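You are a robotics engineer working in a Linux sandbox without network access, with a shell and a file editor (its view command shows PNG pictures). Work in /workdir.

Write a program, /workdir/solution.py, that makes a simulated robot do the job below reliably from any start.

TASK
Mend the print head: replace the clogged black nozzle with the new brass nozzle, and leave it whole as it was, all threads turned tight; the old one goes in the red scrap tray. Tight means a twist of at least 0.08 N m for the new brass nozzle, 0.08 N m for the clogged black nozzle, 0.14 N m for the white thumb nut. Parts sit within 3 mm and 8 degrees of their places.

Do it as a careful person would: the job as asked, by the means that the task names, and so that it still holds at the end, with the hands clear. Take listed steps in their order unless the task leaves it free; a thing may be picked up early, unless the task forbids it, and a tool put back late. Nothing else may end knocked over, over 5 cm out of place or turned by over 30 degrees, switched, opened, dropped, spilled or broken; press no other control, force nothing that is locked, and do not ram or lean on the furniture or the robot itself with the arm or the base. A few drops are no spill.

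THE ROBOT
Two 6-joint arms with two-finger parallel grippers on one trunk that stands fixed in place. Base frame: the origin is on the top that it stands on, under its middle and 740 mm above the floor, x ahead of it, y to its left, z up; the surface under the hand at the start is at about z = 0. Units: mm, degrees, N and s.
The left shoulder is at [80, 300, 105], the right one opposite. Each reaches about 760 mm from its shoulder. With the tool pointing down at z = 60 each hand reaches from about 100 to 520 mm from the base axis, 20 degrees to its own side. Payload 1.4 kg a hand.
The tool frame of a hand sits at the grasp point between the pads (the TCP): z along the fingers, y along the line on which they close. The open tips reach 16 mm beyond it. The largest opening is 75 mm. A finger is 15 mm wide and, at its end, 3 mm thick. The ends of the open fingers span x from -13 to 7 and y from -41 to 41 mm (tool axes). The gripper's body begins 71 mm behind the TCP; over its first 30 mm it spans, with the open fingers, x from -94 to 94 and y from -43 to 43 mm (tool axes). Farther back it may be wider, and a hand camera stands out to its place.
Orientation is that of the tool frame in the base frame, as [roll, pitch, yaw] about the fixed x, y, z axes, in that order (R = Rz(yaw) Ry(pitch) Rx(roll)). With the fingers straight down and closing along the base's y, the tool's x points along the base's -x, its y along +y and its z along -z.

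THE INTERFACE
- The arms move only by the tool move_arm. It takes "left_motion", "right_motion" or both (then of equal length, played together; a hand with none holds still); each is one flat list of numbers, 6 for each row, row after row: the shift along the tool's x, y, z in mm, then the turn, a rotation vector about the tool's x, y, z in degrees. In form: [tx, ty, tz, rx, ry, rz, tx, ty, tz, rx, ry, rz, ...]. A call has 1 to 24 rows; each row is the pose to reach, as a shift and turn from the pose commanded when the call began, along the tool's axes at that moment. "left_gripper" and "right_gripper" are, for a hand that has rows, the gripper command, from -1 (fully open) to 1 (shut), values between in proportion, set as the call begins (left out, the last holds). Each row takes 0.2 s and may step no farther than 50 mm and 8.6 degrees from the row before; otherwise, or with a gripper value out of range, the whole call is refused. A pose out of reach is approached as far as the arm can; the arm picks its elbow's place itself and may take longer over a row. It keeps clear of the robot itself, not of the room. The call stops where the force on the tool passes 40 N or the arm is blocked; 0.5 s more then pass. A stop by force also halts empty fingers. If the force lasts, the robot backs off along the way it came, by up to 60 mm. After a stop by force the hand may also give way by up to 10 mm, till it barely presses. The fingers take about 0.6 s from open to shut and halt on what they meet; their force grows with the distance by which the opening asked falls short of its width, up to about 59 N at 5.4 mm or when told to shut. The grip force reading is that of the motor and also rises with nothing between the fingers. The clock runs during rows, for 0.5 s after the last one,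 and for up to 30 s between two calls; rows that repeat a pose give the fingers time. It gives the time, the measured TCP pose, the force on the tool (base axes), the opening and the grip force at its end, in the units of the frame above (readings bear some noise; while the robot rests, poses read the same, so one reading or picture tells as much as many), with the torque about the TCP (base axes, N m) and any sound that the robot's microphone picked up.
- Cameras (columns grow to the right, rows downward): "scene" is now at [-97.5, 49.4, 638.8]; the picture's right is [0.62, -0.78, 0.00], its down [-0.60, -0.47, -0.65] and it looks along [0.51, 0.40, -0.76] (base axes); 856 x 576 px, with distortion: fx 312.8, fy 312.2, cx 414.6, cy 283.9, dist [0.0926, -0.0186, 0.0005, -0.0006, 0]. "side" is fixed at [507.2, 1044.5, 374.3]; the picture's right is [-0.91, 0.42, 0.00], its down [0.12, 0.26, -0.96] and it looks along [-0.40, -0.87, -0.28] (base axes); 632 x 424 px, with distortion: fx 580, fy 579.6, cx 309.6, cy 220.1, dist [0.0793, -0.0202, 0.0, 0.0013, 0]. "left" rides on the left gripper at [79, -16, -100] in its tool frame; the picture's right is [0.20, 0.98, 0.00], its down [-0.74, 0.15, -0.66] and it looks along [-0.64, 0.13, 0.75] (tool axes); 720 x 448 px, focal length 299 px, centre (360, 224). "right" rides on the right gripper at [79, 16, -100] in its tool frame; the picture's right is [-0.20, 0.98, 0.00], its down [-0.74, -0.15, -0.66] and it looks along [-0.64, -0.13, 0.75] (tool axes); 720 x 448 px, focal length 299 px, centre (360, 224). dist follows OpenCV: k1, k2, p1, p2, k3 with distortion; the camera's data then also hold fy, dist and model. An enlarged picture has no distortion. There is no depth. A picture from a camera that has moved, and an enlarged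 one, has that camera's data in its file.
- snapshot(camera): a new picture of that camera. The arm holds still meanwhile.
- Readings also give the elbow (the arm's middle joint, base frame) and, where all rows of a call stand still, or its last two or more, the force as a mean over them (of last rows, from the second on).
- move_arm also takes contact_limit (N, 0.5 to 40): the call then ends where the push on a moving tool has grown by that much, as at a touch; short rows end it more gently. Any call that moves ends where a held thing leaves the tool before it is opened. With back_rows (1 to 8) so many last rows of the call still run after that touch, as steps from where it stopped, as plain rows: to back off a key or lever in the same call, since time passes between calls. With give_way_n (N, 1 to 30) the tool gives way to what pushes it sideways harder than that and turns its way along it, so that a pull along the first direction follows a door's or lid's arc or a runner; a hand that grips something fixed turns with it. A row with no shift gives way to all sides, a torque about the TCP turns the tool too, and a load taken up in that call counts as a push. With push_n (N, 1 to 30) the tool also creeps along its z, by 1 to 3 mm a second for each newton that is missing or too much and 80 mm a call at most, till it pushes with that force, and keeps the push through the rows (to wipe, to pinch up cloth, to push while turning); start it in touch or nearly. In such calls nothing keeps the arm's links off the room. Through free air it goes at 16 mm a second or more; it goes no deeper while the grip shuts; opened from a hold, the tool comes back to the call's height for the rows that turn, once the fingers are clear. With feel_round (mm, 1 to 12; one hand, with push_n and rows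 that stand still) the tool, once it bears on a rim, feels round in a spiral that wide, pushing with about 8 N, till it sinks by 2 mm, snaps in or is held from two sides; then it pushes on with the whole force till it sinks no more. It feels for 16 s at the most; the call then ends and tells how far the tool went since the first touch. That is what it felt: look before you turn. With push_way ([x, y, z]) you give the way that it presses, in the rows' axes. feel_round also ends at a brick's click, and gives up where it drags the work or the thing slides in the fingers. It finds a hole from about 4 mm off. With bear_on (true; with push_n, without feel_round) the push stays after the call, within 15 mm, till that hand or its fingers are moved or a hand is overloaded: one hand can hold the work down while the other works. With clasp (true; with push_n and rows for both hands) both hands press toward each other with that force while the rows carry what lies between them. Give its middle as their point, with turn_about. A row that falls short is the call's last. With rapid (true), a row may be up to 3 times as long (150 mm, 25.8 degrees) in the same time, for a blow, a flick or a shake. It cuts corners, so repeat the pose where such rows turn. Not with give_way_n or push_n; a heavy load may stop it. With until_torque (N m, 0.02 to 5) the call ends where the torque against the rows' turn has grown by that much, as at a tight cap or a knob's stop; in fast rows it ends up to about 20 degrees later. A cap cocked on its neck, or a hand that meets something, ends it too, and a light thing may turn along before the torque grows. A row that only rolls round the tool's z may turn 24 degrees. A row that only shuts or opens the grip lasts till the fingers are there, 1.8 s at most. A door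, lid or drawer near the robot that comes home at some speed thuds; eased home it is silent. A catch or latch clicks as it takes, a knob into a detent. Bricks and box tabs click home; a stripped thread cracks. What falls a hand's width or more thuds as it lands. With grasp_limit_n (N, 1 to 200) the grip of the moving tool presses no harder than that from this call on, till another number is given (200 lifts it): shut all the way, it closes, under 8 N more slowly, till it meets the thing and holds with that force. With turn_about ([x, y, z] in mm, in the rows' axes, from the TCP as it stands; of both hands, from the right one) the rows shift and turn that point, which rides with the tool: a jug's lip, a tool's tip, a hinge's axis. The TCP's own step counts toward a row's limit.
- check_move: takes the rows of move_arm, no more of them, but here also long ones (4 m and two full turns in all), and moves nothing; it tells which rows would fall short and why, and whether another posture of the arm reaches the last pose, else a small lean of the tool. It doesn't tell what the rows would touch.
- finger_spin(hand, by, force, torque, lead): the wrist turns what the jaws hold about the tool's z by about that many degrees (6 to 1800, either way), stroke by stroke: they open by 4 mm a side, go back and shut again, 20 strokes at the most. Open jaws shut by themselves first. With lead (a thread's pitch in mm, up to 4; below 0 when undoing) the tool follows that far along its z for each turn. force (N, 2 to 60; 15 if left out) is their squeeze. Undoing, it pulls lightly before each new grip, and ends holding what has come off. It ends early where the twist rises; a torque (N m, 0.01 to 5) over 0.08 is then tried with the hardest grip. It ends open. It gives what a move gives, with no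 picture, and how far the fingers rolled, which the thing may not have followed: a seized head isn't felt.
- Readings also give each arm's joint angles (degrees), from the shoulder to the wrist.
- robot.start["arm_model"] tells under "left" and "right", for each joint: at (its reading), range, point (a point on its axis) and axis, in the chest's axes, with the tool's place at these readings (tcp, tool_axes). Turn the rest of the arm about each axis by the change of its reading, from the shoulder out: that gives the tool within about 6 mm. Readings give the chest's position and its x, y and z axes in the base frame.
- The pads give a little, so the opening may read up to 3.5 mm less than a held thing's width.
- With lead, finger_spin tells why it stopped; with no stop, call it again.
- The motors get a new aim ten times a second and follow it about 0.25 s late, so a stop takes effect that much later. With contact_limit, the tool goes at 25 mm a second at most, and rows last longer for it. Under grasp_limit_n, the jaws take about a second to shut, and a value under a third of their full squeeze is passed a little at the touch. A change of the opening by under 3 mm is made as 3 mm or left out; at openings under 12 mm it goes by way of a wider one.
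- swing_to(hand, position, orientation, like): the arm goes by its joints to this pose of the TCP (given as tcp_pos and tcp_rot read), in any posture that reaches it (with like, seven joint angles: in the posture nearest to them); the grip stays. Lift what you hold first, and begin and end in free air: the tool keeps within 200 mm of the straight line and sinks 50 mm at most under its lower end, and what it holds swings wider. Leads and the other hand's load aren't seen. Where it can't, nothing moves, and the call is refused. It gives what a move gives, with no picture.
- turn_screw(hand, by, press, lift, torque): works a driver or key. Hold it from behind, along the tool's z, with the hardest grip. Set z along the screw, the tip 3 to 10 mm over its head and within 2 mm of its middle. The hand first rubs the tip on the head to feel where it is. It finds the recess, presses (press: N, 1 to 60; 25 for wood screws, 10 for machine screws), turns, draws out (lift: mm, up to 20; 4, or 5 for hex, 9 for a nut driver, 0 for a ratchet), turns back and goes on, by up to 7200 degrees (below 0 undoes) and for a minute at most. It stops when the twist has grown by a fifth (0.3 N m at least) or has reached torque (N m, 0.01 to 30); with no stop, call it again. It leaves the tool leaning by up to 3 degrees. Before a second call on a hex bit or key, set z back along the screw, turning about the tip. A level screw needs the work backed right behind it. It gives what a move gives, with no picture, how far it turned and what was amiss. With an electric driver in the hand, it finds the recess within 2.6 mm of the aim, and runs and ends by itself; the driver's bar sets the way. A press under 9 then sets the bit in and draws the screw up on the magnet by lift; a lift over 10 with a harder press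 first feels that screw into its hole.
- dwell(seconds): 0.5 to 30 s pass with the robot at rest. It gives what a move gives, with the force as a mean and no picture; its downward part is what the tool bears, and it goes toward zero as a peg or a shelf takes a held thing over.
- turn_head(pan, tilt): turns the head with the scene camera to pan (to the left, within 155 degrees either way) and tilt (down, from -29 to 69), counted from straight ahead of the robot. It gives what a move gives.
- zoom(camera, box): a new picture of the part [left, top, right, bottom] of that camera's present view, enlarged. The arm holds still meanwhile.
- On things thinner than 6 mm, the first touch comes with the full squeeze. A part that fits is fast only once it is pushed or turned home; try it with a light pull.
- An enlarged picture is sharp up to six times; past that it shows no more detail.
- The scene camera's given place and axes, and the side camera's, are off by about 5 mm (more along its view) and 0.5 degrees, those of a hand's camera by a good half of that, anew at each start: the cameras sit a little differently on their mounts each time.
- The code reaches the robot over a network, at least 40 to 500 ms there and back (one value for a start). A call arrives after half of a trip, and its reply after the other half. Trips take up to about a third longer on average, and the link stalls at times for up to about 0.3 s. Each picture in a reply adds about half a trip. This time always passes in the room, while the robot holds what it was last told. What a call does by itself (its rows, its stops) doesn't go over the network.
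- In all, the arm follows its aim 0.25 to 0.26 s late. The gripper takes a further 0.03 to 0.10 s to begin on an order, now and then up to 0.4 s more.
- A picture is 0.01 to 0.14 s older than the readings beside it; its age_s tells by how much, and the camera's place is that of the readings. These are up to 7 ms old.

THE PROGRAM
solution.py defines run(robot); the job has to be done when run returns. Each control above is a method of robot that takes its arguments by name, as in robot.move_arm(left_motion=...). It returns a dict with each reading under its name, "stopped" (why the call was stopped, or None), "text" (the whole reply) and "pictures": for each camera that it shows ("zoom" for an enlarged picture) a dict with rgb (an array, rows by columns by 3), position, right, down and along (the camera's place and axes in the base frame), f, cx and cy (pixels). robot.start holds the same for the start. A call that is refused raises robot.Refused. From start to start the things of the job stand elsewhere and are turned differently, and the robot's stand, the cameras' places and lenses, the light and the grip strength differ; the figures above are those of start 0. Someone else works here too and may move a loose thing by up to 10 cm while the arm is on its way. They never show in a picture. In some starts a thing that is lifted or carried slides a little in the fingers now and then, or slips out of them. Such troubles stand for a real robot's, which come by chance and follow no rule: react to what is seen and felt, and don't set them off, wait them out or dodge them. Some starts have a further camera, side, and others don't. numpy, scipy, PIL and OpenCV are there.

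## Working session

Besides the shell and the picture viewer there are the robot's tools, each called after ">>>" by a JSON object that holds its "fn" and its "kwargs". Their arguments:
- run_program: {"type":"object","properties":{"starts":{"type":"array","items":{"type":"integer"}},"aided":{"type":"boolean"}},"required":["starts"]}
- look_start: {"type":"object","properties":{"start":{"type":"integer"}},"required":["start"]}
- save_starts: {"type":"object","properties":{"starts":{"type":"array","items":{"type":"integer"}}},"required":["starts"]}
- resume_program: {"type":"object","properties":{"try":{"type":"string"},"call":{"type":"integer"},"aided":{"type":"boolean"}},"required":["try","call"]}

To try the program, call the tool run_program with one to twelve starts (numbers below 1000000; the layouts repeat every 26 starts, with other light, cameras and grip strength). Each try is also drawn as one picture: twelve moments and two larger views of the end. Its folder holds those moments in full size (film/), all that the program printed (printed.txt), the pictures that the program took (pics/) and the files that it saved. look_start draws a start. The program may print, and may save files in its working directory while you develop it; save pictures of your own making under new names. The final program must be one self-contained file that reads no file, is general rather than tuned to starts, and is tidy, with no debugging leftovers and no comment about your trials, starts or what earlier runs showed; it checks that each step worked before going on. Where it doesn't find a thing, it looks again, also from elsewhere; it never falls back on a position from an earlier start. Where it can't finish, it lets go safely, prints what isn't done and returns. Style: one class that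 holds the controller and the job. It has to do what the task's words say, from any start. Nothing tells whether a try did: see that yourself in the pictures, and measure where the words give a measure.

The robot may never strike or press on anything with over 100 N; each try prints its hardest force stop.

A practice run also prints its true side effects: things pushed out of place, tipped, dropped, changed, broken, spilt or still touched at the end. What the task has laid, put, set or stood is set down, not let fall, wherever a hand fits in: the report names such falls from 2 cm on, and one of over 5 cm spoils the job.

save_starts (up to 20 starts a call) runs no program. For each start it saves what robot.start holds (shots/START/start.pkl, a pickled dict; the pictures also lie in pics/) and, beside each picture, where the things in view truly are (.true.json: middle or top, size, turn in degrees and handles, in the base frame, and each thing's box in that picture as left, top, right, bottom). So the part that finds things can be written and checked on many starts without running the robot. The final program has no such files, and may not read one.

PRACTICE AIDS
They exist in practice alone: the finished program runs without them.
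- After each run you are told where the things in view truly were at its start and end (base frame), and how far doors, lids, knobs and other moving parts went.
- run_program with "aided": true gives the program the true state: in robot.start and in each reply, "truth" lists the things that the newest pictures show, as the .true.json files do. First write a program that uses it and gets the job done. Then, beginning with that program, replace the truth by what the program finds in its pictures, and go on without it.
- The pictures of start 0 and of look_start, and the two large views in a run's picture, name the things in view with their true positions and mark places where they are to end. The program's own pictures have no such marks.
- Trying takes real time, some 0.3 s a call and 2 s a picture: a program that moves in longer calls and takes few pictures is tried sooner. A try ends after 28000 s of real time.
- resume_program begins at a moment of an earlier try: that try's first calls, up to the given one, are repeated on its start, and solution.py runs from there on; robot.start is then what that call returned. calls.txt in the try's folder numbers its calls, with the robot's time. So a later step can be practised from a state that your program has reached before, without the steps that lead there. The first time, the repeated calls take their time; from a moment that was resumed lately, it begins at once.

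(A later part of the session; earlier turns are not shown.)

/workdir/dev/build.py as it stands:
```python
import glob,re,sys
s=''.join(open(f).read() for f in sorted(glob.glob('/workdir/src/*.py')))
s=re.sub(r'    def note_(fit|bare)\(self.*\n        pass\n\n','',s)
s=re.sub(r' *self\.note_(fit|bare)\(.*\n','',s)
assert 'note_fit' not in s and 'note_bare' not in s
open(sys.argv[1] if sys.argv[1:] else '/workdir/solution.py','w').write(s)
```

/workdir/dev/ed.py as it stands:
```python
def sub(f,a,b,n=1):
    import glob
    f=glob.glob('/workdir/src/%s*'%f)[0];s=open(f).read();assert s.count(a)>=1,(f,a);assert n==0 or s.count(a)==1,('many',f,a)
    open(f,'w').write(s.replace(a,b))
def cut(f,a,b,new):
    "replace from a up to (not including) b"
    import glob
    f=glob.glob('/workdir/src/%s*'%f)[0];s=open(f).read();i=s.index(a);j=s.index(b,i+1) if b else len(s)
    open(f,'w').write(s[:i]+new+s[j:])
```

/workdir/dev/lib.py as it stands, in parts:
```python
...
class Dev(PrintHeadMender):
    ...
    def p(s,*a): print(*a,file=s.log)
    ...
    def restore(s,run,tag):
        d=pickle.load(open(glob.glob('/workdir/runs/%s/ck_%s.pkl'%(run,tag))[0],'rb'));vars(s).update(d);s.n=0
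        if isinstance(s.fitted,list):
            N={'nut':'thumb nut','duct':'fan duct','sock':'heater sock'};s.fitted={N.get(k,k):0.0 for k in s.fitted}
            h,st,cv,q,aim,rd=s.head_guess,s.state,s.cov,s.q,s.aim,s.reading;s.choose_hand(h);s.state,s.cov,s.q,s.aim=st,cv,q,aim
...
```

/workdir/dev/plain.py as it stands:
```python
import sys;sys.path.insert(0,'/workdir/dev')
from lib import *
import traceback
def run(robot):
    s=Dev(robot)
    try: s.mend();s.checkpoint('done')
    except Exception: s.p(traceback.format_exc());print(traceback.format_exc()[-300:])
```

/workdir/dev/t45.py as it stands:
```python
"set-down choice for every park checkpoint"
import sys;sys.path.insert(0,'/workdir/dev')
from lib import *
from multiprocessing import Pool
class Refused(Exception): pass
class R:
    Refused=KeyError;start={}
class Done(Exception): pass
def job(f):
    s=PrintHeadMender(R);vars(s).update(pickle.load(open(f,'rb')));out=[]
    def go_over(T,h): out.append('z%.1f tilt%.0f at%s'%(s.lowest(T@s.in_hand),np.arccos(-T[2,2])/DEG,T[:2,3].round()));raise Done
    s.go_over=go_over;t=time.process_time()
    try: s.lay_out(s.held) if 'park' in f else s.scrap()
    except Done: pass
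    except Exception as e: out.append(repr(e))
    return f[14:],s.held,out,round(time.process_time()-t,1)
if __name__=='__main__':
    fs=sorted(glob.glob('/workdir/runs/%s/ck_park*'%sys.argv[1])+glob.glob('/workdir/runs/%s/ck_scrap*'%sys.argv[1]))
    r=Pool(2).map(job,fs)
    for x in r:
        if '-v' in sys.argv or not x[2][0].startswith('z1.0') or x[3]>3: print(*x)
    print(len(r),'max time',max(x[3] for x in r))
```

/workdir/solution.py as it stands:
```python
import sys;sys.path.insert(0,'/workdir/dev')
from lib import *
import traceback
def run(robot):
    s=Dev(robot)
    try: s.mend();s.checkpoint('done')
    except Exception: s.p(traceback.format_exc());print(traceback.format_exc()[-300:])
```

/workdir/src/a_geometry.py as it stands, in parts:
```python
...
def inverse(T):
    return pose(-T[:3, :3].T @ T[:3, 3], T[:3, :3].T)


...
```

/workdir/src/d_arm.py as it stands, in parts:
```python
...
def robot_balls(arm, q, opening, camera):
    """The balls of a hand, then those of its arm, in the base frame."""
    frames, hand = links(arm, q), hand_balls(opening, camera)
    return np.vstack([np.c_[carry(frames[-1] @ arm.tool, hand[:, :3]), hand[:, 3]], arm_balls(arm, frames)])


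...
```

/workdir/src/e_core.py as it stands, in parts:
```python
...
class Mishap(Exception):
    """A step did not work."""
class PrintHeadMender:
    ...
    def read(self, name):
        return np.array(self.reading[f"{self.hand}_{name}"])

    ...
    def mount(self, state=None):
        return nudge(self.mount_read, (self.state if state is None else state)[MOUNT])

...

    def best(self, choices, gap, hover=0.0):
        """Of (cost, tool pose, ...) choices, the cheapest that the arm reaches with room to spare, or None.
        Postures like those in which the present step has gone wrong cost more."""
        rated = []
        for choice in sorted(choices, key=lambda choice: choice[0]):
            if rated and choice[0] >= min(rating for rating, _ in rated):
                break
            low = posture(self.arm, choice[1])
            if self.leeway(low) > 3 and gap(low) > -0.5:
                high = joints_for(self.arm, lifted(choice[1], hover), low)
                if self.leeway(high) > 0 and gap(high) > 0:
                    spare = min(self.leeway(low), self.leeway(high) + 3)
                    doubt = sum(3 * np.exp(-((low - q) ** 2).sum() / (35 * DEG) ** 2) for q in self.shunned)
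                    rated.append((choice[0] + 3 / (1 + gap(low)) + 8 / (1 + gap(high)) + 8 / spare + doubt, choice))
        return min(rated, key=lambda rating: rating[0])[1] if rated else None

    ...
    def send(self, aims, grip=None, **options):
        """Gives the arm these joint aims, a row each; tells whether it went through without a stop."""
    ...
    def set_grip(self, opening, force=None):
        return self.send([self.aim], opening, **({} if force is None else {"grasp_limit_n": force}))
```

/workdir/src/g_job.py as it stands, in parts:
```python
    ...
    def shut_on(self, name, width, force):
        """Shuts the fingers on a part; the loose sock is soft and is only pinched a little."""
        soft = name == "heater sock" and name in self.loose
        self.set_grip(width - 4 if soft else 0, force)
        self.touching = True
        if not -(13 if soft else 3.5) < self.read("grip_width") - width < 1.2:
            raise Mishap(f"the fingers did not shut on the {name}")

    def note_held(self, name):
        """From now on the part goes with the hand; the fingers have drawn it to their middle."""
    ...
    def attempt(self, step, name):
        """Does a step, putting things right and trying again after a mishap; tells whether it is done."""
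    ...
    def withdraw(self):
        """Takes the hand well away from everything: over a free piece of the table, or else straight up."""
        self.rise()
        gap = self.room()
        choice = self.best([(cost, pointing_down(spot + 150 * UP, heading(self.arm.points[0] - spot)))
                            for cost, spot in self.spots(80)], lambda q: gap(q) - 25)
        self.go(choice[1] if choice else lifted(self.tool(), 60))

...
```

```bash
cd /workdir && cat > /tmp/e3.py <<'E'
import sys;sys.path.insert(0,'/workdir/dev')
from ed import *
sub('g','''        self.set_grip(width - 4 if soft else 0, force)
        self.touching = True
        if not -(13 if soft else 3.5) < self.read("grip_width") - width < 1.2:
''','''        self.set_grip(width - 4 if soft else 0, force)
        self.touching = True
        if soft:
            self.send([self.aim] * 2)
        if self.read("grasp_force") < 1 or not -(13 if soft else 3.5) < self.read("grip_width") - width < 1.2:
''')
sub('e','''    def best(self, choices, gap, hover=0.0):
        """Of (cost, tool pose, ...) choices, the cheapest that the arm reaches with room to spare, or None.
        Postures like those in which the present step has gone wrong cost more."""
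''','''    def risk(self, q):
        """A cost for postures like those in which the present step has gone wrong, and for those near the leaflet."""
        cost = sum(3 * np.exp(-((q - other) ** 2).sum() / (35 * DEG) ** 2) for other in self.shunned)
        if "leaflet" in self.loose:
            balls = robot_balls(self.arm, q, 45, self.mount()[:3, 3])
            fence = LEAFLET[0].fence @ inverse(self.loose["leaflet"])
            cost += max(30 - ((balls[:, :3] @ fence[:, :3].T + fence[:, 3]).max(1) - balls[:, 3]).min(), 0) / 8
        return cost

    def best(self, choices, gap, hover=0.0):
        """Of (cost, tool pose, ...) choices, the cheapest that the arm reaches with room to spare, or None."""
''')
sub('e','''                    doubt = sum(3 * np.exp(-((low - q) ** 2).sum() / (35 * DEG) ** 2) for q in self.shunned)
                    rated.append((choice[0] + 3 / (1 + gap(low)) + 8 / (1 + gap(high)) + 8 / spare + doubt, choice))
''','''                    tightness = 3 / (1 + gap(low)) + 8 / (1 + gap(high)) + 8 / spare
                    rated.append((choice[0] + tightness + self.risk(low), choice))
''')
E
export OMP_NUM_THREADS=1 OPENBLAS_NUM_THREADS=1; python3 dev/t45.py '042_*' -v > /tmp/before.txt; python3 /tmp/e3.py;  python3 dev/t45.py '042_*' -v > /tmp/after.txt; tail -1 /tmp/before.txt /tmp/after.txt 2>/dev/null || (tail -n1 /tmp/before.txt; tail -n1 /tmp/after.txt); diff <(sed 's/ [0-9.]*$//' /tmp/before.txt) <(sed 's/ [0-9.]*$//' /tmp/after.txt) | grep '^[<>]' | cut -c1-120 | head -40
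```

```text
66 max time 7.1
66 max time 8.2
< 042_start1309/ck_park_101.pkl thumb nut ['z1.0 tilt4 at[274. 181.]']
> 042_start1309/ck_park_101.pkl thumb nut ['z1.0 tilt4 at[275. 180.]']
< 042_start1310/ck_park_157.pkl heater sock ['z1.0 tilt1 at[250.  55.]']
> 042_start1310/ck_park_157.pkl heater sock ['z1.0 tilt1 at[250.  56.]']
< 042_start1310/ck_park_335.pkl heater sock ['z1.0 tilt0 at[179.  14.]']
> 042_start1310/ck_park_335.pkl heater sock ['z1.0 tilt0 at[240. 269.]']
< 042_start2004/ck_park_133.pkl fan duct ['z1.0 tilt14 at[ 336. -191.]']
> 042_start2004/ck_park_133.pkl fan duct ['z1.0 tilt14 at[ 332. -184.]']
< 042_start2006/ck_park_141.pkl fan duct ['z1.0 tilt14 at[263. 175.]']
> 042_start2006/ck_park_141.pkl fan duct ['z1.0 tilt14 at[257. 170.]']
< 042_start2009/ck_park_193.pkl thumb nut ['z1.0 tilt1 at[168.  57.]']
< 042_start2009/ck_park_215.pkl fan duct ['z1.0 tilt25 at[247. 123.]']
> 042_start2009/ck_park_193.pkl thumb nut ['z1.0 tilt1 at[171.  59.]']
> 042_start2009/ck_park_215.pkl fan duct ['z1.0 tilt25 at[215.  96.]']
< 042_start2009/ck_park_340.pkl new nozzle ['z1.0 tilt7 at[257. 124.]']
> 042_start2009/ck_park_340.pkl new nozzle ['z1.0 tilt7 at[243. 138.]']
< 042_start2011/ck_park_101.pkl thumb nut ['z1.0 tilt3 at[273. 179.]']
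> 042_start2011/ck_park_101.pkl thumb nut ['z1.0 tilt3 at[273. 178.]']
< 042_start2021/ck_park_96.pkl thumb nut ['z1.0 tilt2 at[ 285. -263.]']
< 042_start2021/ck_scrap_200.pkl old nozzle ['z5.0 tilt39 at[ 96. 108.]']
> 042_start2021/ck_park_96.pkl thumb nut ['z1.0 tilt2 at[ 216. -362.]']
> 042_start2021/ck_scrap_200.pkl old nozzle ['z5.0 tilt39 at[ 94. 108.]']
```

```bash
cd /workdir && cat > dev/exp_lost.py <<'E'
import sys;sys.path.insert(0,'/workdir/dev')
from lib import *
import traceback
class X(Dev):
    blind={'fan duct':True,'thumb nut':True}
    def see_held(s,picture=None):
        if s.blind.get(s.held): raise Mishap('injected: not seen')
        return super().see_held(picture)
    def release(s,slack=12):
        s.blind[s.held]=False;return super().release(slack)
def run(robot):
    s=X(robot);s.restore('042_start1310','install_321');s.reading=robot.start;s.troubles=(Mishap,robot.Refused,ValueError)
    try:
        for n in('heater sock','fan duct','thumb nut'): print(n,s.attempt(s.install,n))
        s.withdraw()
    except Exception: s.p(traceback.format_exc());print(traceback.format_exc()[-300:])
E
cp dev/exp_lost.py solution.py; sed -n 319,323p runs/042_start1310/calls.txt | cut -c1-120
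```

```text
319 568.0 s move_arm
320 568.1 s zoom
321 570.7 s move_arm
322 575.3 s move_arm
323 575.4 s zoom
```

>>> {"fn": "resume_program", "kwargs": {"try": "042_start1310", "call": 321}}

```text
start 1310: the program ran to its end; ended at 1010 s after 248 calls; force stops 0; side effects: none; picture: runs/043_start1310/film.png
truly, at the start (base frame, mm): fan duct middle [146.0, 175.0, 90.0], turned -135.0 degrees; new brass nozzle middle [112.0, -72.0, 9.0], turned 37.0 degrees; heater sock middle [158.0, 187.0, 80.0], turned -135.0 degrees; white thumb nut middle [128.0, 158.0, 105.0], turned -135.0 degrees; clogged black nozzle middle [158.0, 187.0, 86.0], turned -135.0 degrees; red scrap tray inside top [273.0, 174.0, 4.0], turned -141.0 degrees; red scrap tray middle [273.0, 174.0, 14.0], turned -141.0 degrees; print head leaflet middle [340.0, -56.0, 133.0], turned -134.0 degrees
truly, at the end (base frame, mm): fan duct middle [145.0, 176.0, 90.0], turned -133.0 degrees; new brass nozzle middle [158.0, 187.0, 86.0], turned 71.0 degrees; heater sock middle [158.0, 187.0, 80.0], turned -96.0 degrees; white thumb nut middle [128.0, 158.0, 104.0], turned 72.0 degrees; clogged black nozzle middle [276.0, 177.0, 13.0], turned -173.0 degrees; red scrap tray inside top [273.0, 172.0, 4.0], turned -141.0 degrees; red scrap tray middle [273.0, 172.0, 14.0], turned -141.0 degrees; print head leaflet middle [340.0, -56.0, 133.0], turned -134.0 degrees; nozzle stand middle [-78.0, 137.0, 9.0], turned -112.0 degrees
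Try 1 with the heater sock: the heater sock slipped out of the fingers.
heater sock True
Try 1 with the fan duct: injected: not seen.
Try 2 with the fan duct: injected: not seen.
Try 3 with the fan duct: injected: not seen.
fan duct True
Try 1 with the thumb nut: injected: not seen.
Try 2 with the thumb nut: injected: not seen.
Try 3 with the thumb nut: injected: not seen.
thumb nut True
```

```bash
cd /workdir && python3 dev/build.py && cp solution.py dev/final_044.py && cp dev/plain.py solution.py
```

```text
(no output)
```

>>> {"fn": "run_program", "kwargs": {"starts": [2002,2005,2007,2008,2010,2012,2014,2016,2017,2018,2035,2020], "aided": false}}

```text
start 2002: the program ran to its end; ended at 1001 s after 492 calls; force stops 0; side effects: none; picture: runs/044_start2002/film.png
truly, at the start (base frame, mm): fan duct middle [146.0, 175.0, 90.0], turned -135.0 degrees; new brass nozzle middle [185.0, 87.0, 9.0], turned 135.0 degrees; heater sock middle [158.0, 187.0, 80.0], turned -135.0 degrees; white thumb nut middle [128.0, 158.0, 105.0], turned -135.0 degrees; clogged black nozzle middle [158.0, 187.0, 86.0], turned -135.0 degrees; red scrap tray inside top [322.0, 431.0, 4.0], turned -124.0 degrees; red scrap tray middle [322.0, 431.0, 14.0], turned -124.0 degrees; print head leaflet middle [356.0, 17.0, 133.0], turned -126.0 degrees; brass brush middle [52.0, -505.0, 9.0], turned -123.0 degrees
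truly, at the end (base frame, mm): fan duct middle [145.0, 176.0, 90.0], turned -133.0 degrees; new brass nozzle middle [158.0, 187.0, 86.0], turned 63.0 degrees; heater sock middle [158.0, 187.0, 80.0], turned 172.0 degrees; white thumb nut middle [128.0, 158.0, 105.0], turned -64.0 degrees; clogged black nozzle middle [324.0, 433.0, 13.0], turned -126.0 degrees; red scrap tray inside top [325.0, 429.0, 4.0], turned -124.0 degrees; red scrap tray middle [325.0, 429.0, 14.0], turned -124.0 degrees; print head leaflet middle [356.0, 17.0, 133.0], turned -126.0 degrees; nozzle stand middle [-7.0, 114.0, 9.0], turned -159.0 degrees; brass brush middle [52.0, -505.0, 9.0], turned -123.0 degrees
The print head is mended and the old nozzle lies in the tray.

start 2005: the program ran to its end; ended at 927 s after 474 calls; force stops 0; side effects: none; picture: runs/044_start2005/film.png
truly, at the start (base frame, mm): fan duct middle [146.0, 175.0, 90.0], turned -135.0 degrees; new brass nozzle middle [10.0, 171.0, 9.0], turned 138.0 degrees; heater sock middle [158.0, 187.0, 80.0], turned -135.0 degrees; white thumb nut middle [128.0, 158.0, 105.0], turned -135.0 degrees; clogged black nozzle middle [158.0, 187.0, 86.0], turned -135.0 degrees; red scrap tray inside top [252.0, 334.0, 4.0], turned -154.0 degrees; red scrap tray middle [252.0, 334.0, 14.0], turned -154.0 degrees; print head leaflet middle [408.0, 21.0, 133.0], turned -117.0 degrees; nozzle stand middle [86.0, 64.0, 9.0], turned -146.0 degrees
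truly, at the end (base frame, mm): fan duct middle [145.0, 176.0, 90.0], turned -133.0 degrees; new brass nozzle middle [158.0, 187.0, 86.0], turned 82.0 degrees; heater sock middle [158.0, 187.0, 80.0], turned 175.0 degrees; white thumb nut middle [128.0, 158.0, 105.0], turned -127.0 degrees; clogged black nozzle middle [242.0, 350.0, 14.0], turned -145.0 degrees; red scrap tray inside top [255.0, 331.0, 4.0], turned -154.0 degrees; red scrap tray middle [255.0, 331.0, 14.0], turned -154.0 degrees; print head leaflet middle [408.0, 21.0, 133.0], turned -117.0 degrees; nozzle stand middle [86.0, 64.0, 9.0], turned -146.0 degrees
The print head is mended and the old nozzle lies in the tray.

start 2007: the program ran to its end; ended at 921 s after 512 calls; force stops 0; side effects: none; picture: runs/044_start2007/film.png
truly, at the start (base frame, mm): fan duct middle [320.0, -349.0, 90.0], turned -45.0 degrees; new brass nozzle middle [255.0, -415.0, 9.0], turned 68.0 degrees; heater sock middle [308.0, -337.0, 80.0], turned -45.0 degrees; white thumb nut middle [337.0, -367.0, 105.0], turned -45.0 degrees; clogged black nozzle middle [308.0, -337.0, 86.0], turned -45.0 degrees; red scrap tray inside top [61.0, -116.0, 4.0], turned -50.0 degrees; print head leaflet middle [553.0, -216.0, 133.0], turned -49.0 degrees; mug middle [180.0, 363.0, 48.0], turned 155.0 degrees; nozzle stand middle [365.0, -559.0, 9.0], turned -13.0 degrees; red scrap tray middle [61.0, -116.0, 14.0], turned -50.0 degrees
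truly, at the end (base frame, mm): fan duct middle [319.0, -349.0, 90.0], turned -45.0 degrees; new brass nozzle middle [308.0, -337.0, 86.0], turned 15.0 degrees; heater sock middle [308.0, -337.0, 80.0], turned -115.0 degrees; white thumb nut middle [337.0, -367.0, 105.0], turned 75.0 degrees; clogged black nozzle middle [61.0, -110.0, 13.0], turned -53.0 degrees; red scrap tray inside top [63.0, -113.0, 4.0], turned -50.0 degrees; mug middle [180.0, 363.0, 48.0], turned 155.0 degrees; print head leaflet middle [553.0, -216.0, 133.0], turned -49.0 degrees; red scrap tray middle [63.0, -113.0, 14.0], turned -50.0 degrees; nozzle stand middle [365.0, -559.0, 9.0], turned -13.0 degrees
Try 1 with the new nozzle: the new nozzle is no longer as it was.
The print head is mended and the old nozzle lies in the tray.

start 2008: the program ran to its end; ended at 968 s after 482 calls; force stops 0; side effects: none; picture: runs/044_start2008/film.png
truly, at the start (base frame, mm): fan duct middle [320.0, -349.0, 90.0], turned -45.0 degrees; new brass nozzle middle [505.0, -447.0, 9.0], turned 91.0 degrees; heater sock middle [308.0, -337.0, 80.0], turned -45.0 degrees; white thumb nut middle [337.0, -367.0, 105.0], turned -45.0 degrees; clogged black nozzle middle [308.0, -337.0, 86.0], turned -45.0 degrees; red scrap tray inside top [113.0, -99.0, 4.0], turned -44.0 degrees; print head leaflet middle [469.0, -140.0, 133.0], turned -32.0 degrees; mug middle [180.0, 363.0, 48.0], turned 155.0 degrees; nozzle stand middle [412.0, -571.0, 9.0], turned -25.0 degrees; red scrap tray middle [113.0, -99.0, 14.0], turned -44.0 degrees
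truly, at the end (base frame, mm): fan duct middle [319.0, -349.0, 90.0], turned -45.0 degrees; new brass nozzle middle [308.0, -337.0, 86.0], turned -133.0 degrees; heater sock middle [308.0, -337.0, 80.0], turned 37.0 degrees; white thumb nut middle [337.0, -367.0, 105.0], turned -64.0 degrees; clogged black nozzle middle [120.0, -92.0, 13.0], turned 46.0 degrees; red scrap tray inside top [106.0, -88.0, 4.0], turned -44.0 degrees; mug middle [180.0, 363.0, 48.0], turned 155.0 degrees; red scrap tray middle [106.0, -88.0, 14.0], turned -44.0 degrees; print head leaflet middle [469.0, -140.0, 133.0], turned -32.0 degrees; nozzle stand middle [412.0, -571.0, 9.0], turned -25.0 degrees
Try 1 with the thumb nut: the thumb nut is no longer as it was.
The print head is mended and the old nozzle lies in the tray.

start 2010: the program ran to its end; ended at 904 s after 511 calls; force stops 0; side effects: none; picture: runs/044_start2010/film.png
truly, at the start (base frame, mm): fan duct middle [320.0, -349.0, 90.0], turned -45.0 degrees; new brass nozzle middle [489.0, -458.0, 9.0], turned -27.0 degrees; heater sock middle [308.0, -337.0, 80.0], turned -45.0 degrees; white thumb nut middle [337.0, -367.0, 105.0], turned -45.0 degrees; clogged black nozzle middle [308.0, -337.0, 86.0], turned -45.0 degrees; red scrap tray inside top [140.0, -173.0, 4.0], turned -43.0 degrees; print head leaflet middle [510.0, -196.0, 133.0], turned -51.0 degrees; mug middle [180.0, 363.0, 48.0], turned 155.0 degrees; nozzle stand middle [412.0, -530.0, 9.0], turned -55.0 degrees; red scrap tray middle [140.0, -173.0, 14.0], turned -43.0 degrees
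truly, at the end (base frame, mm): fan duct middle [319.0, -350.0, 90.0], turned -44.0 degrees; new brass nozzle middle [308.0, -337.0, 86.0], turned -136.0 degrees; heater sock middle [308.0, -337.0, 80.0], turned -63.0 degrees; white thumb nut middle [337.0, -367.0, 105.0], turned 71.0 degrees; clogged black nozzle middle [151.0, -167.0, 13.0], turned 33.0 degrees; red scrap tray inside top [137.0, -167.0, 4.0], turned -43.0 degrees; nozzle stand middle [412.0, -530.0, 9.0], turned -55.0 degrees; mug middle [180.0, 363.0, 48.0], turned 155.0 degrees; print head leaflet middle [510.0, -196.0, 133.0], turned -51.0 degrees; red scrap tray middle [137.0, -167.0, 14.0], turned -43.0 degrees
The print head is mended and the old nozzle lies in the tray.

start 2012: the program ran to its end; ended at 895 s after 507 calls; force stops 0; side effects: none; picture: runs/044_start2012/film.png
truly, at the start (base frame, mm): fan duct middle [146.0, 175.0, 90.0], turned -135.0 degrees; new brass nozzle middle [112.0, -72.0, 9.0], turned 37.0 degrees; heater sock middle [158.0, 187.0, 80.0], turned -135.0 degrees; white thumb nut middle [128.0, 158.0, 105.0], turned -135.0 degrees; clogged black nozzle middle [158.0, 187.0, 86.0], turned -135.0 degrees; red scrap tray inside top [273.0, 174.0, 4.0], turned -141.0 degrees; red scrap tray middle [273.0, 174.0, 14.0], turned -141.0 degrees; print head leaflet middle [340.0, -56.0, 133.0], turned -134.0 degrees
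truly, at the end (base frame, mm): fan duct middle [145.0, 176.0, 90.0], turned -133.0 degrees; new brass nozzle middle [158.0, 187.0, 86.0], turned 63.0 degrees; heater sock middle [158.0, 187.0, 80.0], turned -96.0 degrees; white thumb nut middle [128.0, 158.0, 104.0], turned 41.0 degrees; clogged black nozzle middle [276.0, 174.0, 13.0], turned -171.0 degrees; red scrap tray inside top [274.0, 171.0, 4.0], turned -141.0 degrees; red scrap tray middle [274.0, 171.0, 14.0], turned -141.0 degrees; print head leaflet middle [340.0, -56.0, 133.0], turned -134.0 degrees
Try 1 with the heater sock: the heater sock is no longer as it was.
The print head is mended and the old nozzle lies in the tray.

start 2014: the program ran to its end; ended at 1023 s after 523 calls; force stops 0; side effects: none; picture: runs/044_start2014/film.png
truly, at the start (base frame, mm): fan duct middle [287.0, 317.0, 90.0], turned -135.0 degrees; new brass nozzle middle [301.0, 251.0, 10.0], turned -21.0 degrees; heater sock middle [299.0, 329.0, 80.0], turned -135.0 degrees; white thumb nut middle [269.0, 299.0, 105.0], turned -135.0 degrees; clogged black nozzle middle [299.0, 329.0, 86.0], turned -135.0 degrees; red scrap tray inside top [397.0, 547.0, 4.0], turned -136.0 degrees; print head leaflet middle [467.0, 117.0, 133.0], turned -128.0 degrees; brass brush middle [194.0, -363.0, 9.0], turned -123.0 degrees; nozzle stand middle [221.0, 151.0, 9.0], turned -102.0 degrees; red scrap tray middle [397.0, 547.0, 14.0], turned -136.0 degrees
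truly, at the end (base frame, mm): fan duct middle [286.0, 317.0, 90.0], turned -135.0 degrees; new brass nozzle middle [299.0, 329.0, 86.0], turned 136.0 degrees; heater sock middle [299.0, 329.0, 80.0], turned -175.0 degrees; white thumb nut middle [269.0, 299.0, 105.0], turned 74.0 degrees; red scrap tray inside top [399.0, 547.0, 4.0], turned -136.0 degrees; nozzle stand middle [221.0, 151.0, 9.0], turned -102.0 degrees; brass brush middle [194.0, -363.0, 9.0], turned -123.0 degrees; print head leaflet middle [467.0, 117.0, 133.0], turned -128.0 degrees
Try 1 with the new nozzle: the fingers do not get round the new nozzle.
The print head is mended and the old nozzle lies in the tray.

start 2016: the program ran to its end; ended at 850 s after 491 calls; force stops 0; side effects: none; picture: runs/044_start2016/film.png
truly, at the start (base frame, mm): fan duct middle [287.0, 317.0, 90.0], turned -135.0 degrees; new brass nozzle middle [344.0, 443.0, 9.0], turned 170.0 degrees; heater sock middle [299.0, 329.0, 80.0], turned -135.0 degrees; white thumb nut middle [269.0, 299.0, 105.0], turned -135.0 degrees; red scrap tray inside top [468.0, 479.0, 4.0], turned -165.0 degrees; print head leaflet middle [478.0, 166.0, 133.0], turned -130.0 degrees; brass brush middle [194.0, -363.0, 9.0], turned -123.0 degrees; red scrap tray middle [468.0, 479.0, 14.0], turned -165.0 degrees; nozzle stand middle [150.0, 230.0, 9.0], turned -132.0 degrees
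truly, at the end (base frame, mm): fan duct middle [288.0, 317.0, 90.0], turned -135.0 degrees; new brass nozzle middle [299.0, 329.0, 86.0], turned 135.0 degrees; heater sock middle [299.0, 329.0, 80.0], turned -139.0 degrees; white thumb nut middle [269.0, 299.0, 105.0], turned -156.0 degrees; clogged black nozzle middle [476.0, 473.0, 13.0], turned 164.0 degrees; red scrap tray inside top [469.0, 481.0, 4.0], turned -165.0 degrees; brass brush middle [194.0, -363.0, 9.0], turned -123.0 degrees; red scrap tray middle [469.0, 481.0, 14.0], turned -165.0 degrees; nozzle stand middle [150.0, 230.0, 9.0], turned -132.0 degrees; print head leaflet middle [478.0, 166.0, 133.0], turned -130.0 degrees
The print head is mended and the old nozzle lies in the tray.

start 2017: the program ran to its end; ended at 986 s after 540 calls; force stops 0; side effects: none; picture: runs/044_start2017/film.png
truly, at the start (base frame, mm): fan duct middle [287.0, 317.0, 90.0], turned -135.0 degrees; new brass nozzle middle [380.0, 271.0, 9.0], turned -79.0 degrees; heater sock middle [299.0, 329.0, 80.0], turned -135.0 degrees; white thumb nut middle [269.0, 299.0, 105.0], turned -135.0 degrees; clogged black nozzle middle [299.0, 329.0, 86.0], turned -135.0 degrees; red scrap tray inside top [492.0, 474.0, 4.0], turned -155.0 degrees; print head leaflet middle [545.0, 162.0, 133.0], turned -133.0 degrees; brass brush middle [194.0, -363.0, 9.0], turned -123.0 degrees; red scrap tray middle [492.0, 474.0, 14.0], turned -155.0 degrees; nozzle stand middle [131.0, 178.0, 9.0], turned -165.0 degrees
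truly, at the end (base frame, mm): fan duct middle [287.0, 316.0, 90.0], turned -135.0 degrees; new brass nozzle middle [299.0, 329.0, 86.0], turned 140.0 degrees; heater sock middle [299.0, 329.0, 80.0], turned 108.0 degrees; white thumb nut middle [269.0, 299.0, 105.0], turned -146.0 degrees; clogged black nozzle middle [493.0, 465.0, 13.0], turned 83.0 degrees; red scrap tray inside top [494.0, 474.0, 4.0], turned -155.0 degrees; nozzle stand middle [131.0, 178.0, 9.0], turned -165.0 degrees; brass brush middle [194.0, -363.0, 9.0], turned -123.0 degrees; print head leaflet middle [545.0, 162.0, 133.0], turned -133.0 degrees; red scrap tray middle [494.0, 474.0, 14.0], turned -155.0 degrees
Try 1 with the new nozzle: the new nozzle is no longer as it was.
The print head is mended and the old nozzle lies in the tray.

start 2018: the program ran to its end; ended at 1063 s after 492 calls; force stops 0; side effects: none; picture: runs/044_start2018/film.png
truly, at the start (base frame, mm): fan duct middle [287.0, 317.0, 90.0], turned -135.0 degrees; new brass nozzle middle [131.0, 157.0, 9.0], turned -157.0 degrees; heater sock middle [299.0, 329.0, 80.0], turned -135.0 degrees; white thumb nut middle [269.0, 299.0, 105.0], turned -135.0 degrees; clogged black nozzle middle [299.0, 329.0, 86.0], turned -135.0 degrees; red scrap tray inside top [475.0, 547.0, 4.0], turned -105.0 degrees; print head leaflet middle [525.0, 193.0, 133.0], turned -127.0 degrees; brass brush middle [194.0, -363.0, 9.0], turned -123.0 degrees; nozzle stand middle [221.0, 200.0, 9.0], turned -170.0 degrees; red scrap tray middle [475.0, 547.0, 14.0], turned -105.0 degrees
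truly, at the end (base frame, mm): fan duct middle [287.0, 316.0, 90.0], turned -135.0 degrees; new brass nozzle middle [299.0, 329.0, 86.0], turned 132.0 degrees; heater sock middle [299.0, 329.0, 80.0], turned -143.0 degrees; white thumb nut middle [269.0, 299.0, 105.0], turned 86.0 degrees; clogged black nozzle middle [471.0, 549.0, 14.0], turned 39.0 degrees; red scrap tray inside top [479.0, 548.0, 4.0], turned -105.0 degrees; brass brush middle [194.0, -363.0, 9.0], turned -123.0 degrees; red scrap tray middle [479.0, 548.0, 14.0], turned -105.0 degrees; nozzle stand middle [221.0, 200.0, 9.0], turned -170.0 degrees; print head leaflet middle [525.0, 193.0, 133.0], turned -127.0 degrees
Try 1 with the heater sock: the heater sock is no longer as it was.
The print head is mended and the old nozzle lies in the tray.

start 2035: the simulator could not run this start; take another

start 2020: the program ran to its end; ended at 944 s after 534 calls; force stops 0; side effects: none; picture: runs/044_start2020/film.png
truly, at the start (base frame, mm): fan duct middle [146.0, 175.0, 90.0], turned -135.0 degrees; new brass nozzle middle [194.0, 173.0, 17.0], turned 84.0 degrees; heater sock middle [158.0, 187.0, 80.0], turned -135.0 degrees; white thumb nut middle [128.0, 158.0, 105.0], turned -135.0 degrees; clogged black nozzle middle [158.0, 187.0, 86.0], turned -135.0 degrees; red scrap tray inside top [300.0, 306.0, 4.0], turned -97.0 degrees; red scrap tray middle [300.0, 306.0, 14.0], turned -97.0 degrees; print head leaflet middle [384.0, 20.0, 133.0], turned -152.0 degrees; nozzle stand middle [100.0, 40.0, 9.0], turned -145.0 degrees; brass brush middle [52.0, -505.0, 9.0], turned -123.0 degrees
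truly, at the end (base frame, mm): fan duct middle [145.0, 176.0, 90.0], turned -133.0 degrees; new brass nozzle middle [158.0, 187.0, 86.0], turned 65.0 degrees; heater sock middle [158.0, 187.0, 80.0], turned -177.0 degrees; white thumb nut middle [128.0, 158.0, 104.0], turned -103.0 degrees; clogged black nozzle middle [308.0, 306.0, 13.0], turned -144.0 degrees; red scrap tray inside top [303.0, 304.0, 4.0], turned -97.0 degrees; red scrap tray middle [303.0, 304.0, 14.0], turned -97.0 degrees; print head leaflet middle [384.0, 20.0, 133.0], turned -152.0 degrees; nozzle stand middle [100.0, 40.0, 9.0], turned -145.0 degrees; brass brush middle [52.0, -505.0, 9.0], turned -123.0 degrees
Try 1 with the thumb nut: the thumb nut is no longer as it was.
Try 2 with the thumb nut: the fingers slid off the thumb nut.
The print head is mended and the old nozzle lies in the tray.
```

```bash
cd /workdir; cat dev/tw; dev/tw 044 2>&1 | cut -c1-200 | head -30; grep -l -i crack runs/04[24]_*/log.txt; n=$(grep -n "slid off" runs/044_start2020/log.txt | head -1 | cut -d: -f1); sed -n "$((n-32)),$((n+12))p" runs/044_start2020/log.txt | grep -v CHECKP | sed 's/move_arm //' | cut -c1-150; grep -A3 ">> locate old" runs/044_start2014/log.txt
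```

```text
#!/usr/bin/env python3
"twists in tighten: tw RUN"
import sys,glob,re
for d in sorted(glob.glob('/workdir/runs/%s*'%sys.argv[1]),key=lambda d:int(d.split('start')[-1])):
    L=open(d+'/log.txt').read().split('\n');o=[];on=False
    for l in L:
        if l.startswith('>> tighten'): on=True;o.append('| '+l.split()[-1][:3])
        elif l.startswith('>> ') and 'stroke' not in l: on=False
        m=re.search(r"rapid.* j6 (-?\d+) .* Tz (\S+) w (\S+) (\S+)",l)
        if on and m and int(m.group(1))<0: o.append('%d'%round(100*float(m.group(2))));f=m.group(4)
        if on and m and int(m.group(1))<0 and float(f)>34: o[-1]+='@'+f[:2]
    print(d.split('start')[-1],*o)
2002 | noz 4 9 6 8 8 25@35 -8 24 | nut 7 8 6 7 8 8 6 10 7 6 33@34 -3 32@34
2005 | noz 3 4 9 5 4 22 -3 20 | nut 8 8 7 6 2 2 7 7 7 19 37@36 -2 36@37
2007 | noz 8 10 9 6 9 21 -8 24 | nut 5 7 7 9 7 9 7 9 6 8 32 -5 28
2008 | noz 5 8 8 7 6 28 -8 28 | nut 6 9 7 8 9 7 6 5 10 6 33 -4 32
2010 | noz 7 9 7 4 7 27 -4 25 | nut 3 9 8 8 10 9 8 6 8 5 33 -8 34
2012 | noz 8 9 8 7 7 29 -5 27@34 | nut 4 11 6 7 8 9 8 4 6 6 40@34 -5 37
2014 | noz 3 7 7 4 9 24 -5 25 | nut 5 6 6 5 6 2 9 7 7 7 31 -8 35
2016 | noz 6 2 4 3 6 18 -2 17 | nut 4 6 7 7 10 8 4 7 5 7 31 -2 30
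2017 | noz 8 8 9 6 10 24 -5 25 | nut 1 7 9 5 9 11 5 6 9 8 31 -7 33
2018 | noz 6 6 8 6 5 20 -4 24 | nut 2 4 5 10 7 7 7 6 6 6 33 -4 34
2020 | noz 2 3 5 7 5 20 -2 21 | nut 3 8 4 5 10 7 5 6 10 17 -7 | nut 1 54 -4 40
>> stroke thumb nut 1.83 -1.83 30.0
#477 840s/1170 1r {'gripper': 0.07} -> p [ 40.1   1.5 114.8] z [-0.   0.2] j6 -104 F [-1.6 -0.6  2.5] Tz 0.05 w 35.0 0.1
#478 843s/1172 14r {'rapid': True} -> p [ 44.5  -0.7 118.5] z [-0.1  0.2] j6 103 F [ 2.2 -0.9  2.5] Tz -0.02 w 35.0 0.0
  pic 226 see_head score 0.63 n 472 surprise [-0.  -0.4  0.  -0.1 -0.   0. ]
  pic 227 see_fitted score 0.67 n 787 at [ 42.   -0.  108.3]
#480 845s/1175 1r  -> p [ 43.8   1.6 117.5] z [-0.2  0. ] j6 107 F [0.7 0.5 1.3] Tz -0.05 w 35.0 0.0
#481 846s/1177 1r {'grasp_limit_n': 30.0, 'gripper': 1.0} -> p [ 43.4   1.1 117. ] z [-0.1 -0.5] j6 107 F [-3.4 -1.3  0.8] Tz 0.04 w 21.3 28.9
#482 851s/1187 18r {'rapid': True} -> p [ 40.7   3.2 117.2] z [0.1 0.4] j6 -103 F [-3.3 -1.   2.8] Tz 0.06 w 21.3 28.9
>> stroke thumb nut 1.83 -1.83 30.0
#483 852s/1188 1r {'gripper': 0.07} -> p [ 39.3   1.7 116.9] z [-0.3 -0.2] j6 -104 F [-1.7 -1.5  1.2] Tz 0.03 w 35.0 0.0
#484 855s/1191 14r {'rapid': True} -> p [ 43.8  -1.  117.2] z [-0.3  0.2] j6 103 F [ 1.6 -0.3  2.4] Tz -0.05 w 35.0 0.1
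  pic 228 see_head score 0.62 n 473 surprise [ 0.8 -0.1 -0.1 -0.  -0.1 -0.2]
  pic 229 see_fitted score 0.66 n 787 at [ 42.   -0.  107.5]
#486 857s/1194 1r  -> p [ 43.5   1.  116.9] z [-0.2 -0. ] j6 107 F [ 1.1 -2.4  3.1] Tz -0.02 w 35.0 0.1
#487 858s/1196 1r {'grasp_limit_n': 30.0, 'gripper': 1.0} -> p [ 43.5   1.1 116.5] z [-0.  -0.3] j6 107 F [-1.6  1.   0.8] Tz 0.01 w 20.9 29.2
#488 862s/1203 18r {'rapid': True} -> p [ 40.7   2.8 116.7] z [0.2 0.2] j6 -101 F [ 1.1 -2.5  0.1] Tz 0.1 w 20.9 29.0
>> stroke thumb nut 1.83 -1.83 31.83
#489 863s/1205 1r {'gripper': 0.07} -> p [ 41.1   1.7 116.1] z [-0.1 -0. ] j6 -104 F [ 1.3 -3.   2.8] Tz 0.0 w 35.0 0.0
#490 867s/1208 14r {'rapid': True} -> p [ 44.7   0.7 116.8] z [-0. -0.] j6 105 F [ 3.4 -1.2  2.1] Tz -0.03 w 35.0 0.0
  pic 230 see_head score 0.64 n 467 surprise [-0.3 -0.3  0.2 -0.   0.  -0.3]
  pic 231 see_fitted score 0.68 n 722 at [ 42.   0. 107.]
#492 868s/1210 1r  -> p [ 43.4   1.3 116.4] z [-0.1  0.2] j6 106 F [ 0.2 -2.9  2. ] Tz 0.06 w 35.0 0.2
#493 870s/1212 1r {'grasp_limit_n': np.float64(31.83), 'gripper': 1.0} -> p [ 42.6   0.7 116. ] z [-0.1  0.1] j6 106 F [-3.9  0.1 -0.1] Tz 0.09 w 20.9
#494 874s/1220 18r {'rapid': True} -> p [ 40.7   2.5 116.2] z [0.5 0.3] j6 -101 F [-2.5 -2.2  1.4] Tz 0.17 w 21.3 30.1
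>> stroke thumb nut 1.83 -1.83 37.83
#495 875s/1221 1r {'gripper': 0.07} -> p [ 39.6   1.5 116.5] z [-0.3 -0.1] j6 -104 F [-0.2 -1.3  1.3] Tz 0.04 w 35.0 0.2
#496 878s/1224 14r {'rapid': True} -> p [ 43.8   0.1 115.5] z [-0.3 -0.1] j6 105 F [ 2.8 -1.   1.7] Tz -0.03 w 35.0 0.0
  pic 232 see_head score 0.63 n 467 surprise [ 0.3 -0.1  0.1 -0.  -0.  -0.2]
  pic 233 see_fitted score 0.70 n 722 at [ 41.9  -0.  106.3]
#498 880s/1227 1r  -> p [ 42.8   0.8 116. ] z [-0.1  0.1] j6 106 F [-1.  -1.5 -1.1] Tz 0.07 w 35.0 0.0
#499 881s/1228 1r {'grasp_limit_n': np.float64(37.83), 'gripper': 1.0} -> p [ 43.8   0.8 116. ] z [-0.2  0.1] j6 105 F [-1.3  2.4  0. ] Tz 0.02 w 21.3
#500 884s/1233 18r {'rapid': True} -> p [ 49.6  16.1 114.1] z [1.3 3.7] j6 -8 F [-1.5  0.4 -0.2] Tz -0.07 w 0.0 3.7 stopped in row 11 (left hand): the
!! install Mishap('the fingers slid off the thumb nut')
>> recover thumb nut
#501 885s/1234 1r {'gripper': 0.2} -> p [ 48.6  17.  114.6] z [0.6 4.2] j6 -6 F [ 0.9 -0.4  2.1] Tz -0.05 w 30.0 0.0
#502 887s/1236 6r  -> p [ 48.9  16.5 138.5] z [0.6 4.1] j6 -6 F [-0.3  3.3 -3.5] Tz -0.02 w 30.0 0.0
#503 888s/1236 1r {'gripper': -0.6} -> p [ 48.5  16.1 138.7] z [0.5 4.1] j6 -6 F [-0.2 -0.7 -0.6] Tz 0.02 w 60.0 0.1
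>> look_at 150.0
#504 890s/1238 8r  -> p [ 51.8 -39.8 148.9] z [-0.6 11.3] j6 31 F [ 2.2 -2.8  3.2] Tz -0.04 w 60.0 0.1
  pic 234 see_head score 0.67 n 624 surprise [-0.3  3.7  1.2  0.6  0.  -0.2]
  pic 235 see_fitted score 0.77 n 795 at [ 42.1   0.  106.7]
>> install thumb nut
>> tighten thumb nut
>> locate old nozzle
>> spot old nozzle
  pic 90 spot score 0.21 n 1162 at [-106.9  118.6   11.1]
  pic 91 spot score 0.41 n 1087 at [-227.5  -79.6   15.7]
```

```bash
cd /workdir && python3 dev/build.py && cmp solution.py dev/final_044.py && wc solution.py && python3 -m pyflakes solution.py 2>&1 | head; grep -n -i -E "note_fit|note_bare|truth|open\(|pickle|debug|start [0-9]|trial|/workdir" solution.py; awk 'length>120' solution.py | wc -l; grep -n "^class \|^import\|^from" solution.py; python3 -c "print([n%26 for n in (3016,3043,3070,3046,3051,3035,3036,3037,3038,3039,3040,3025)])"
```

```text
 1787 11786 92827 solution.py
python3.13: No module named pyflakes
0
7:from contextlib import suppress
8:from itertools import groupby, product
9:from types import SimpleNamespace as Bag
11:import cv2
12:import numpy as np
13:from scipy.spatial import ConvexHull
14:from scipy.spatial.transform import Rotation
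660:class Mishap(Exception):
664:class PrintHeadMender:
[0, 1, 2, 4, 9, 19, 20, 21, 22, 23, 24, 9]
```

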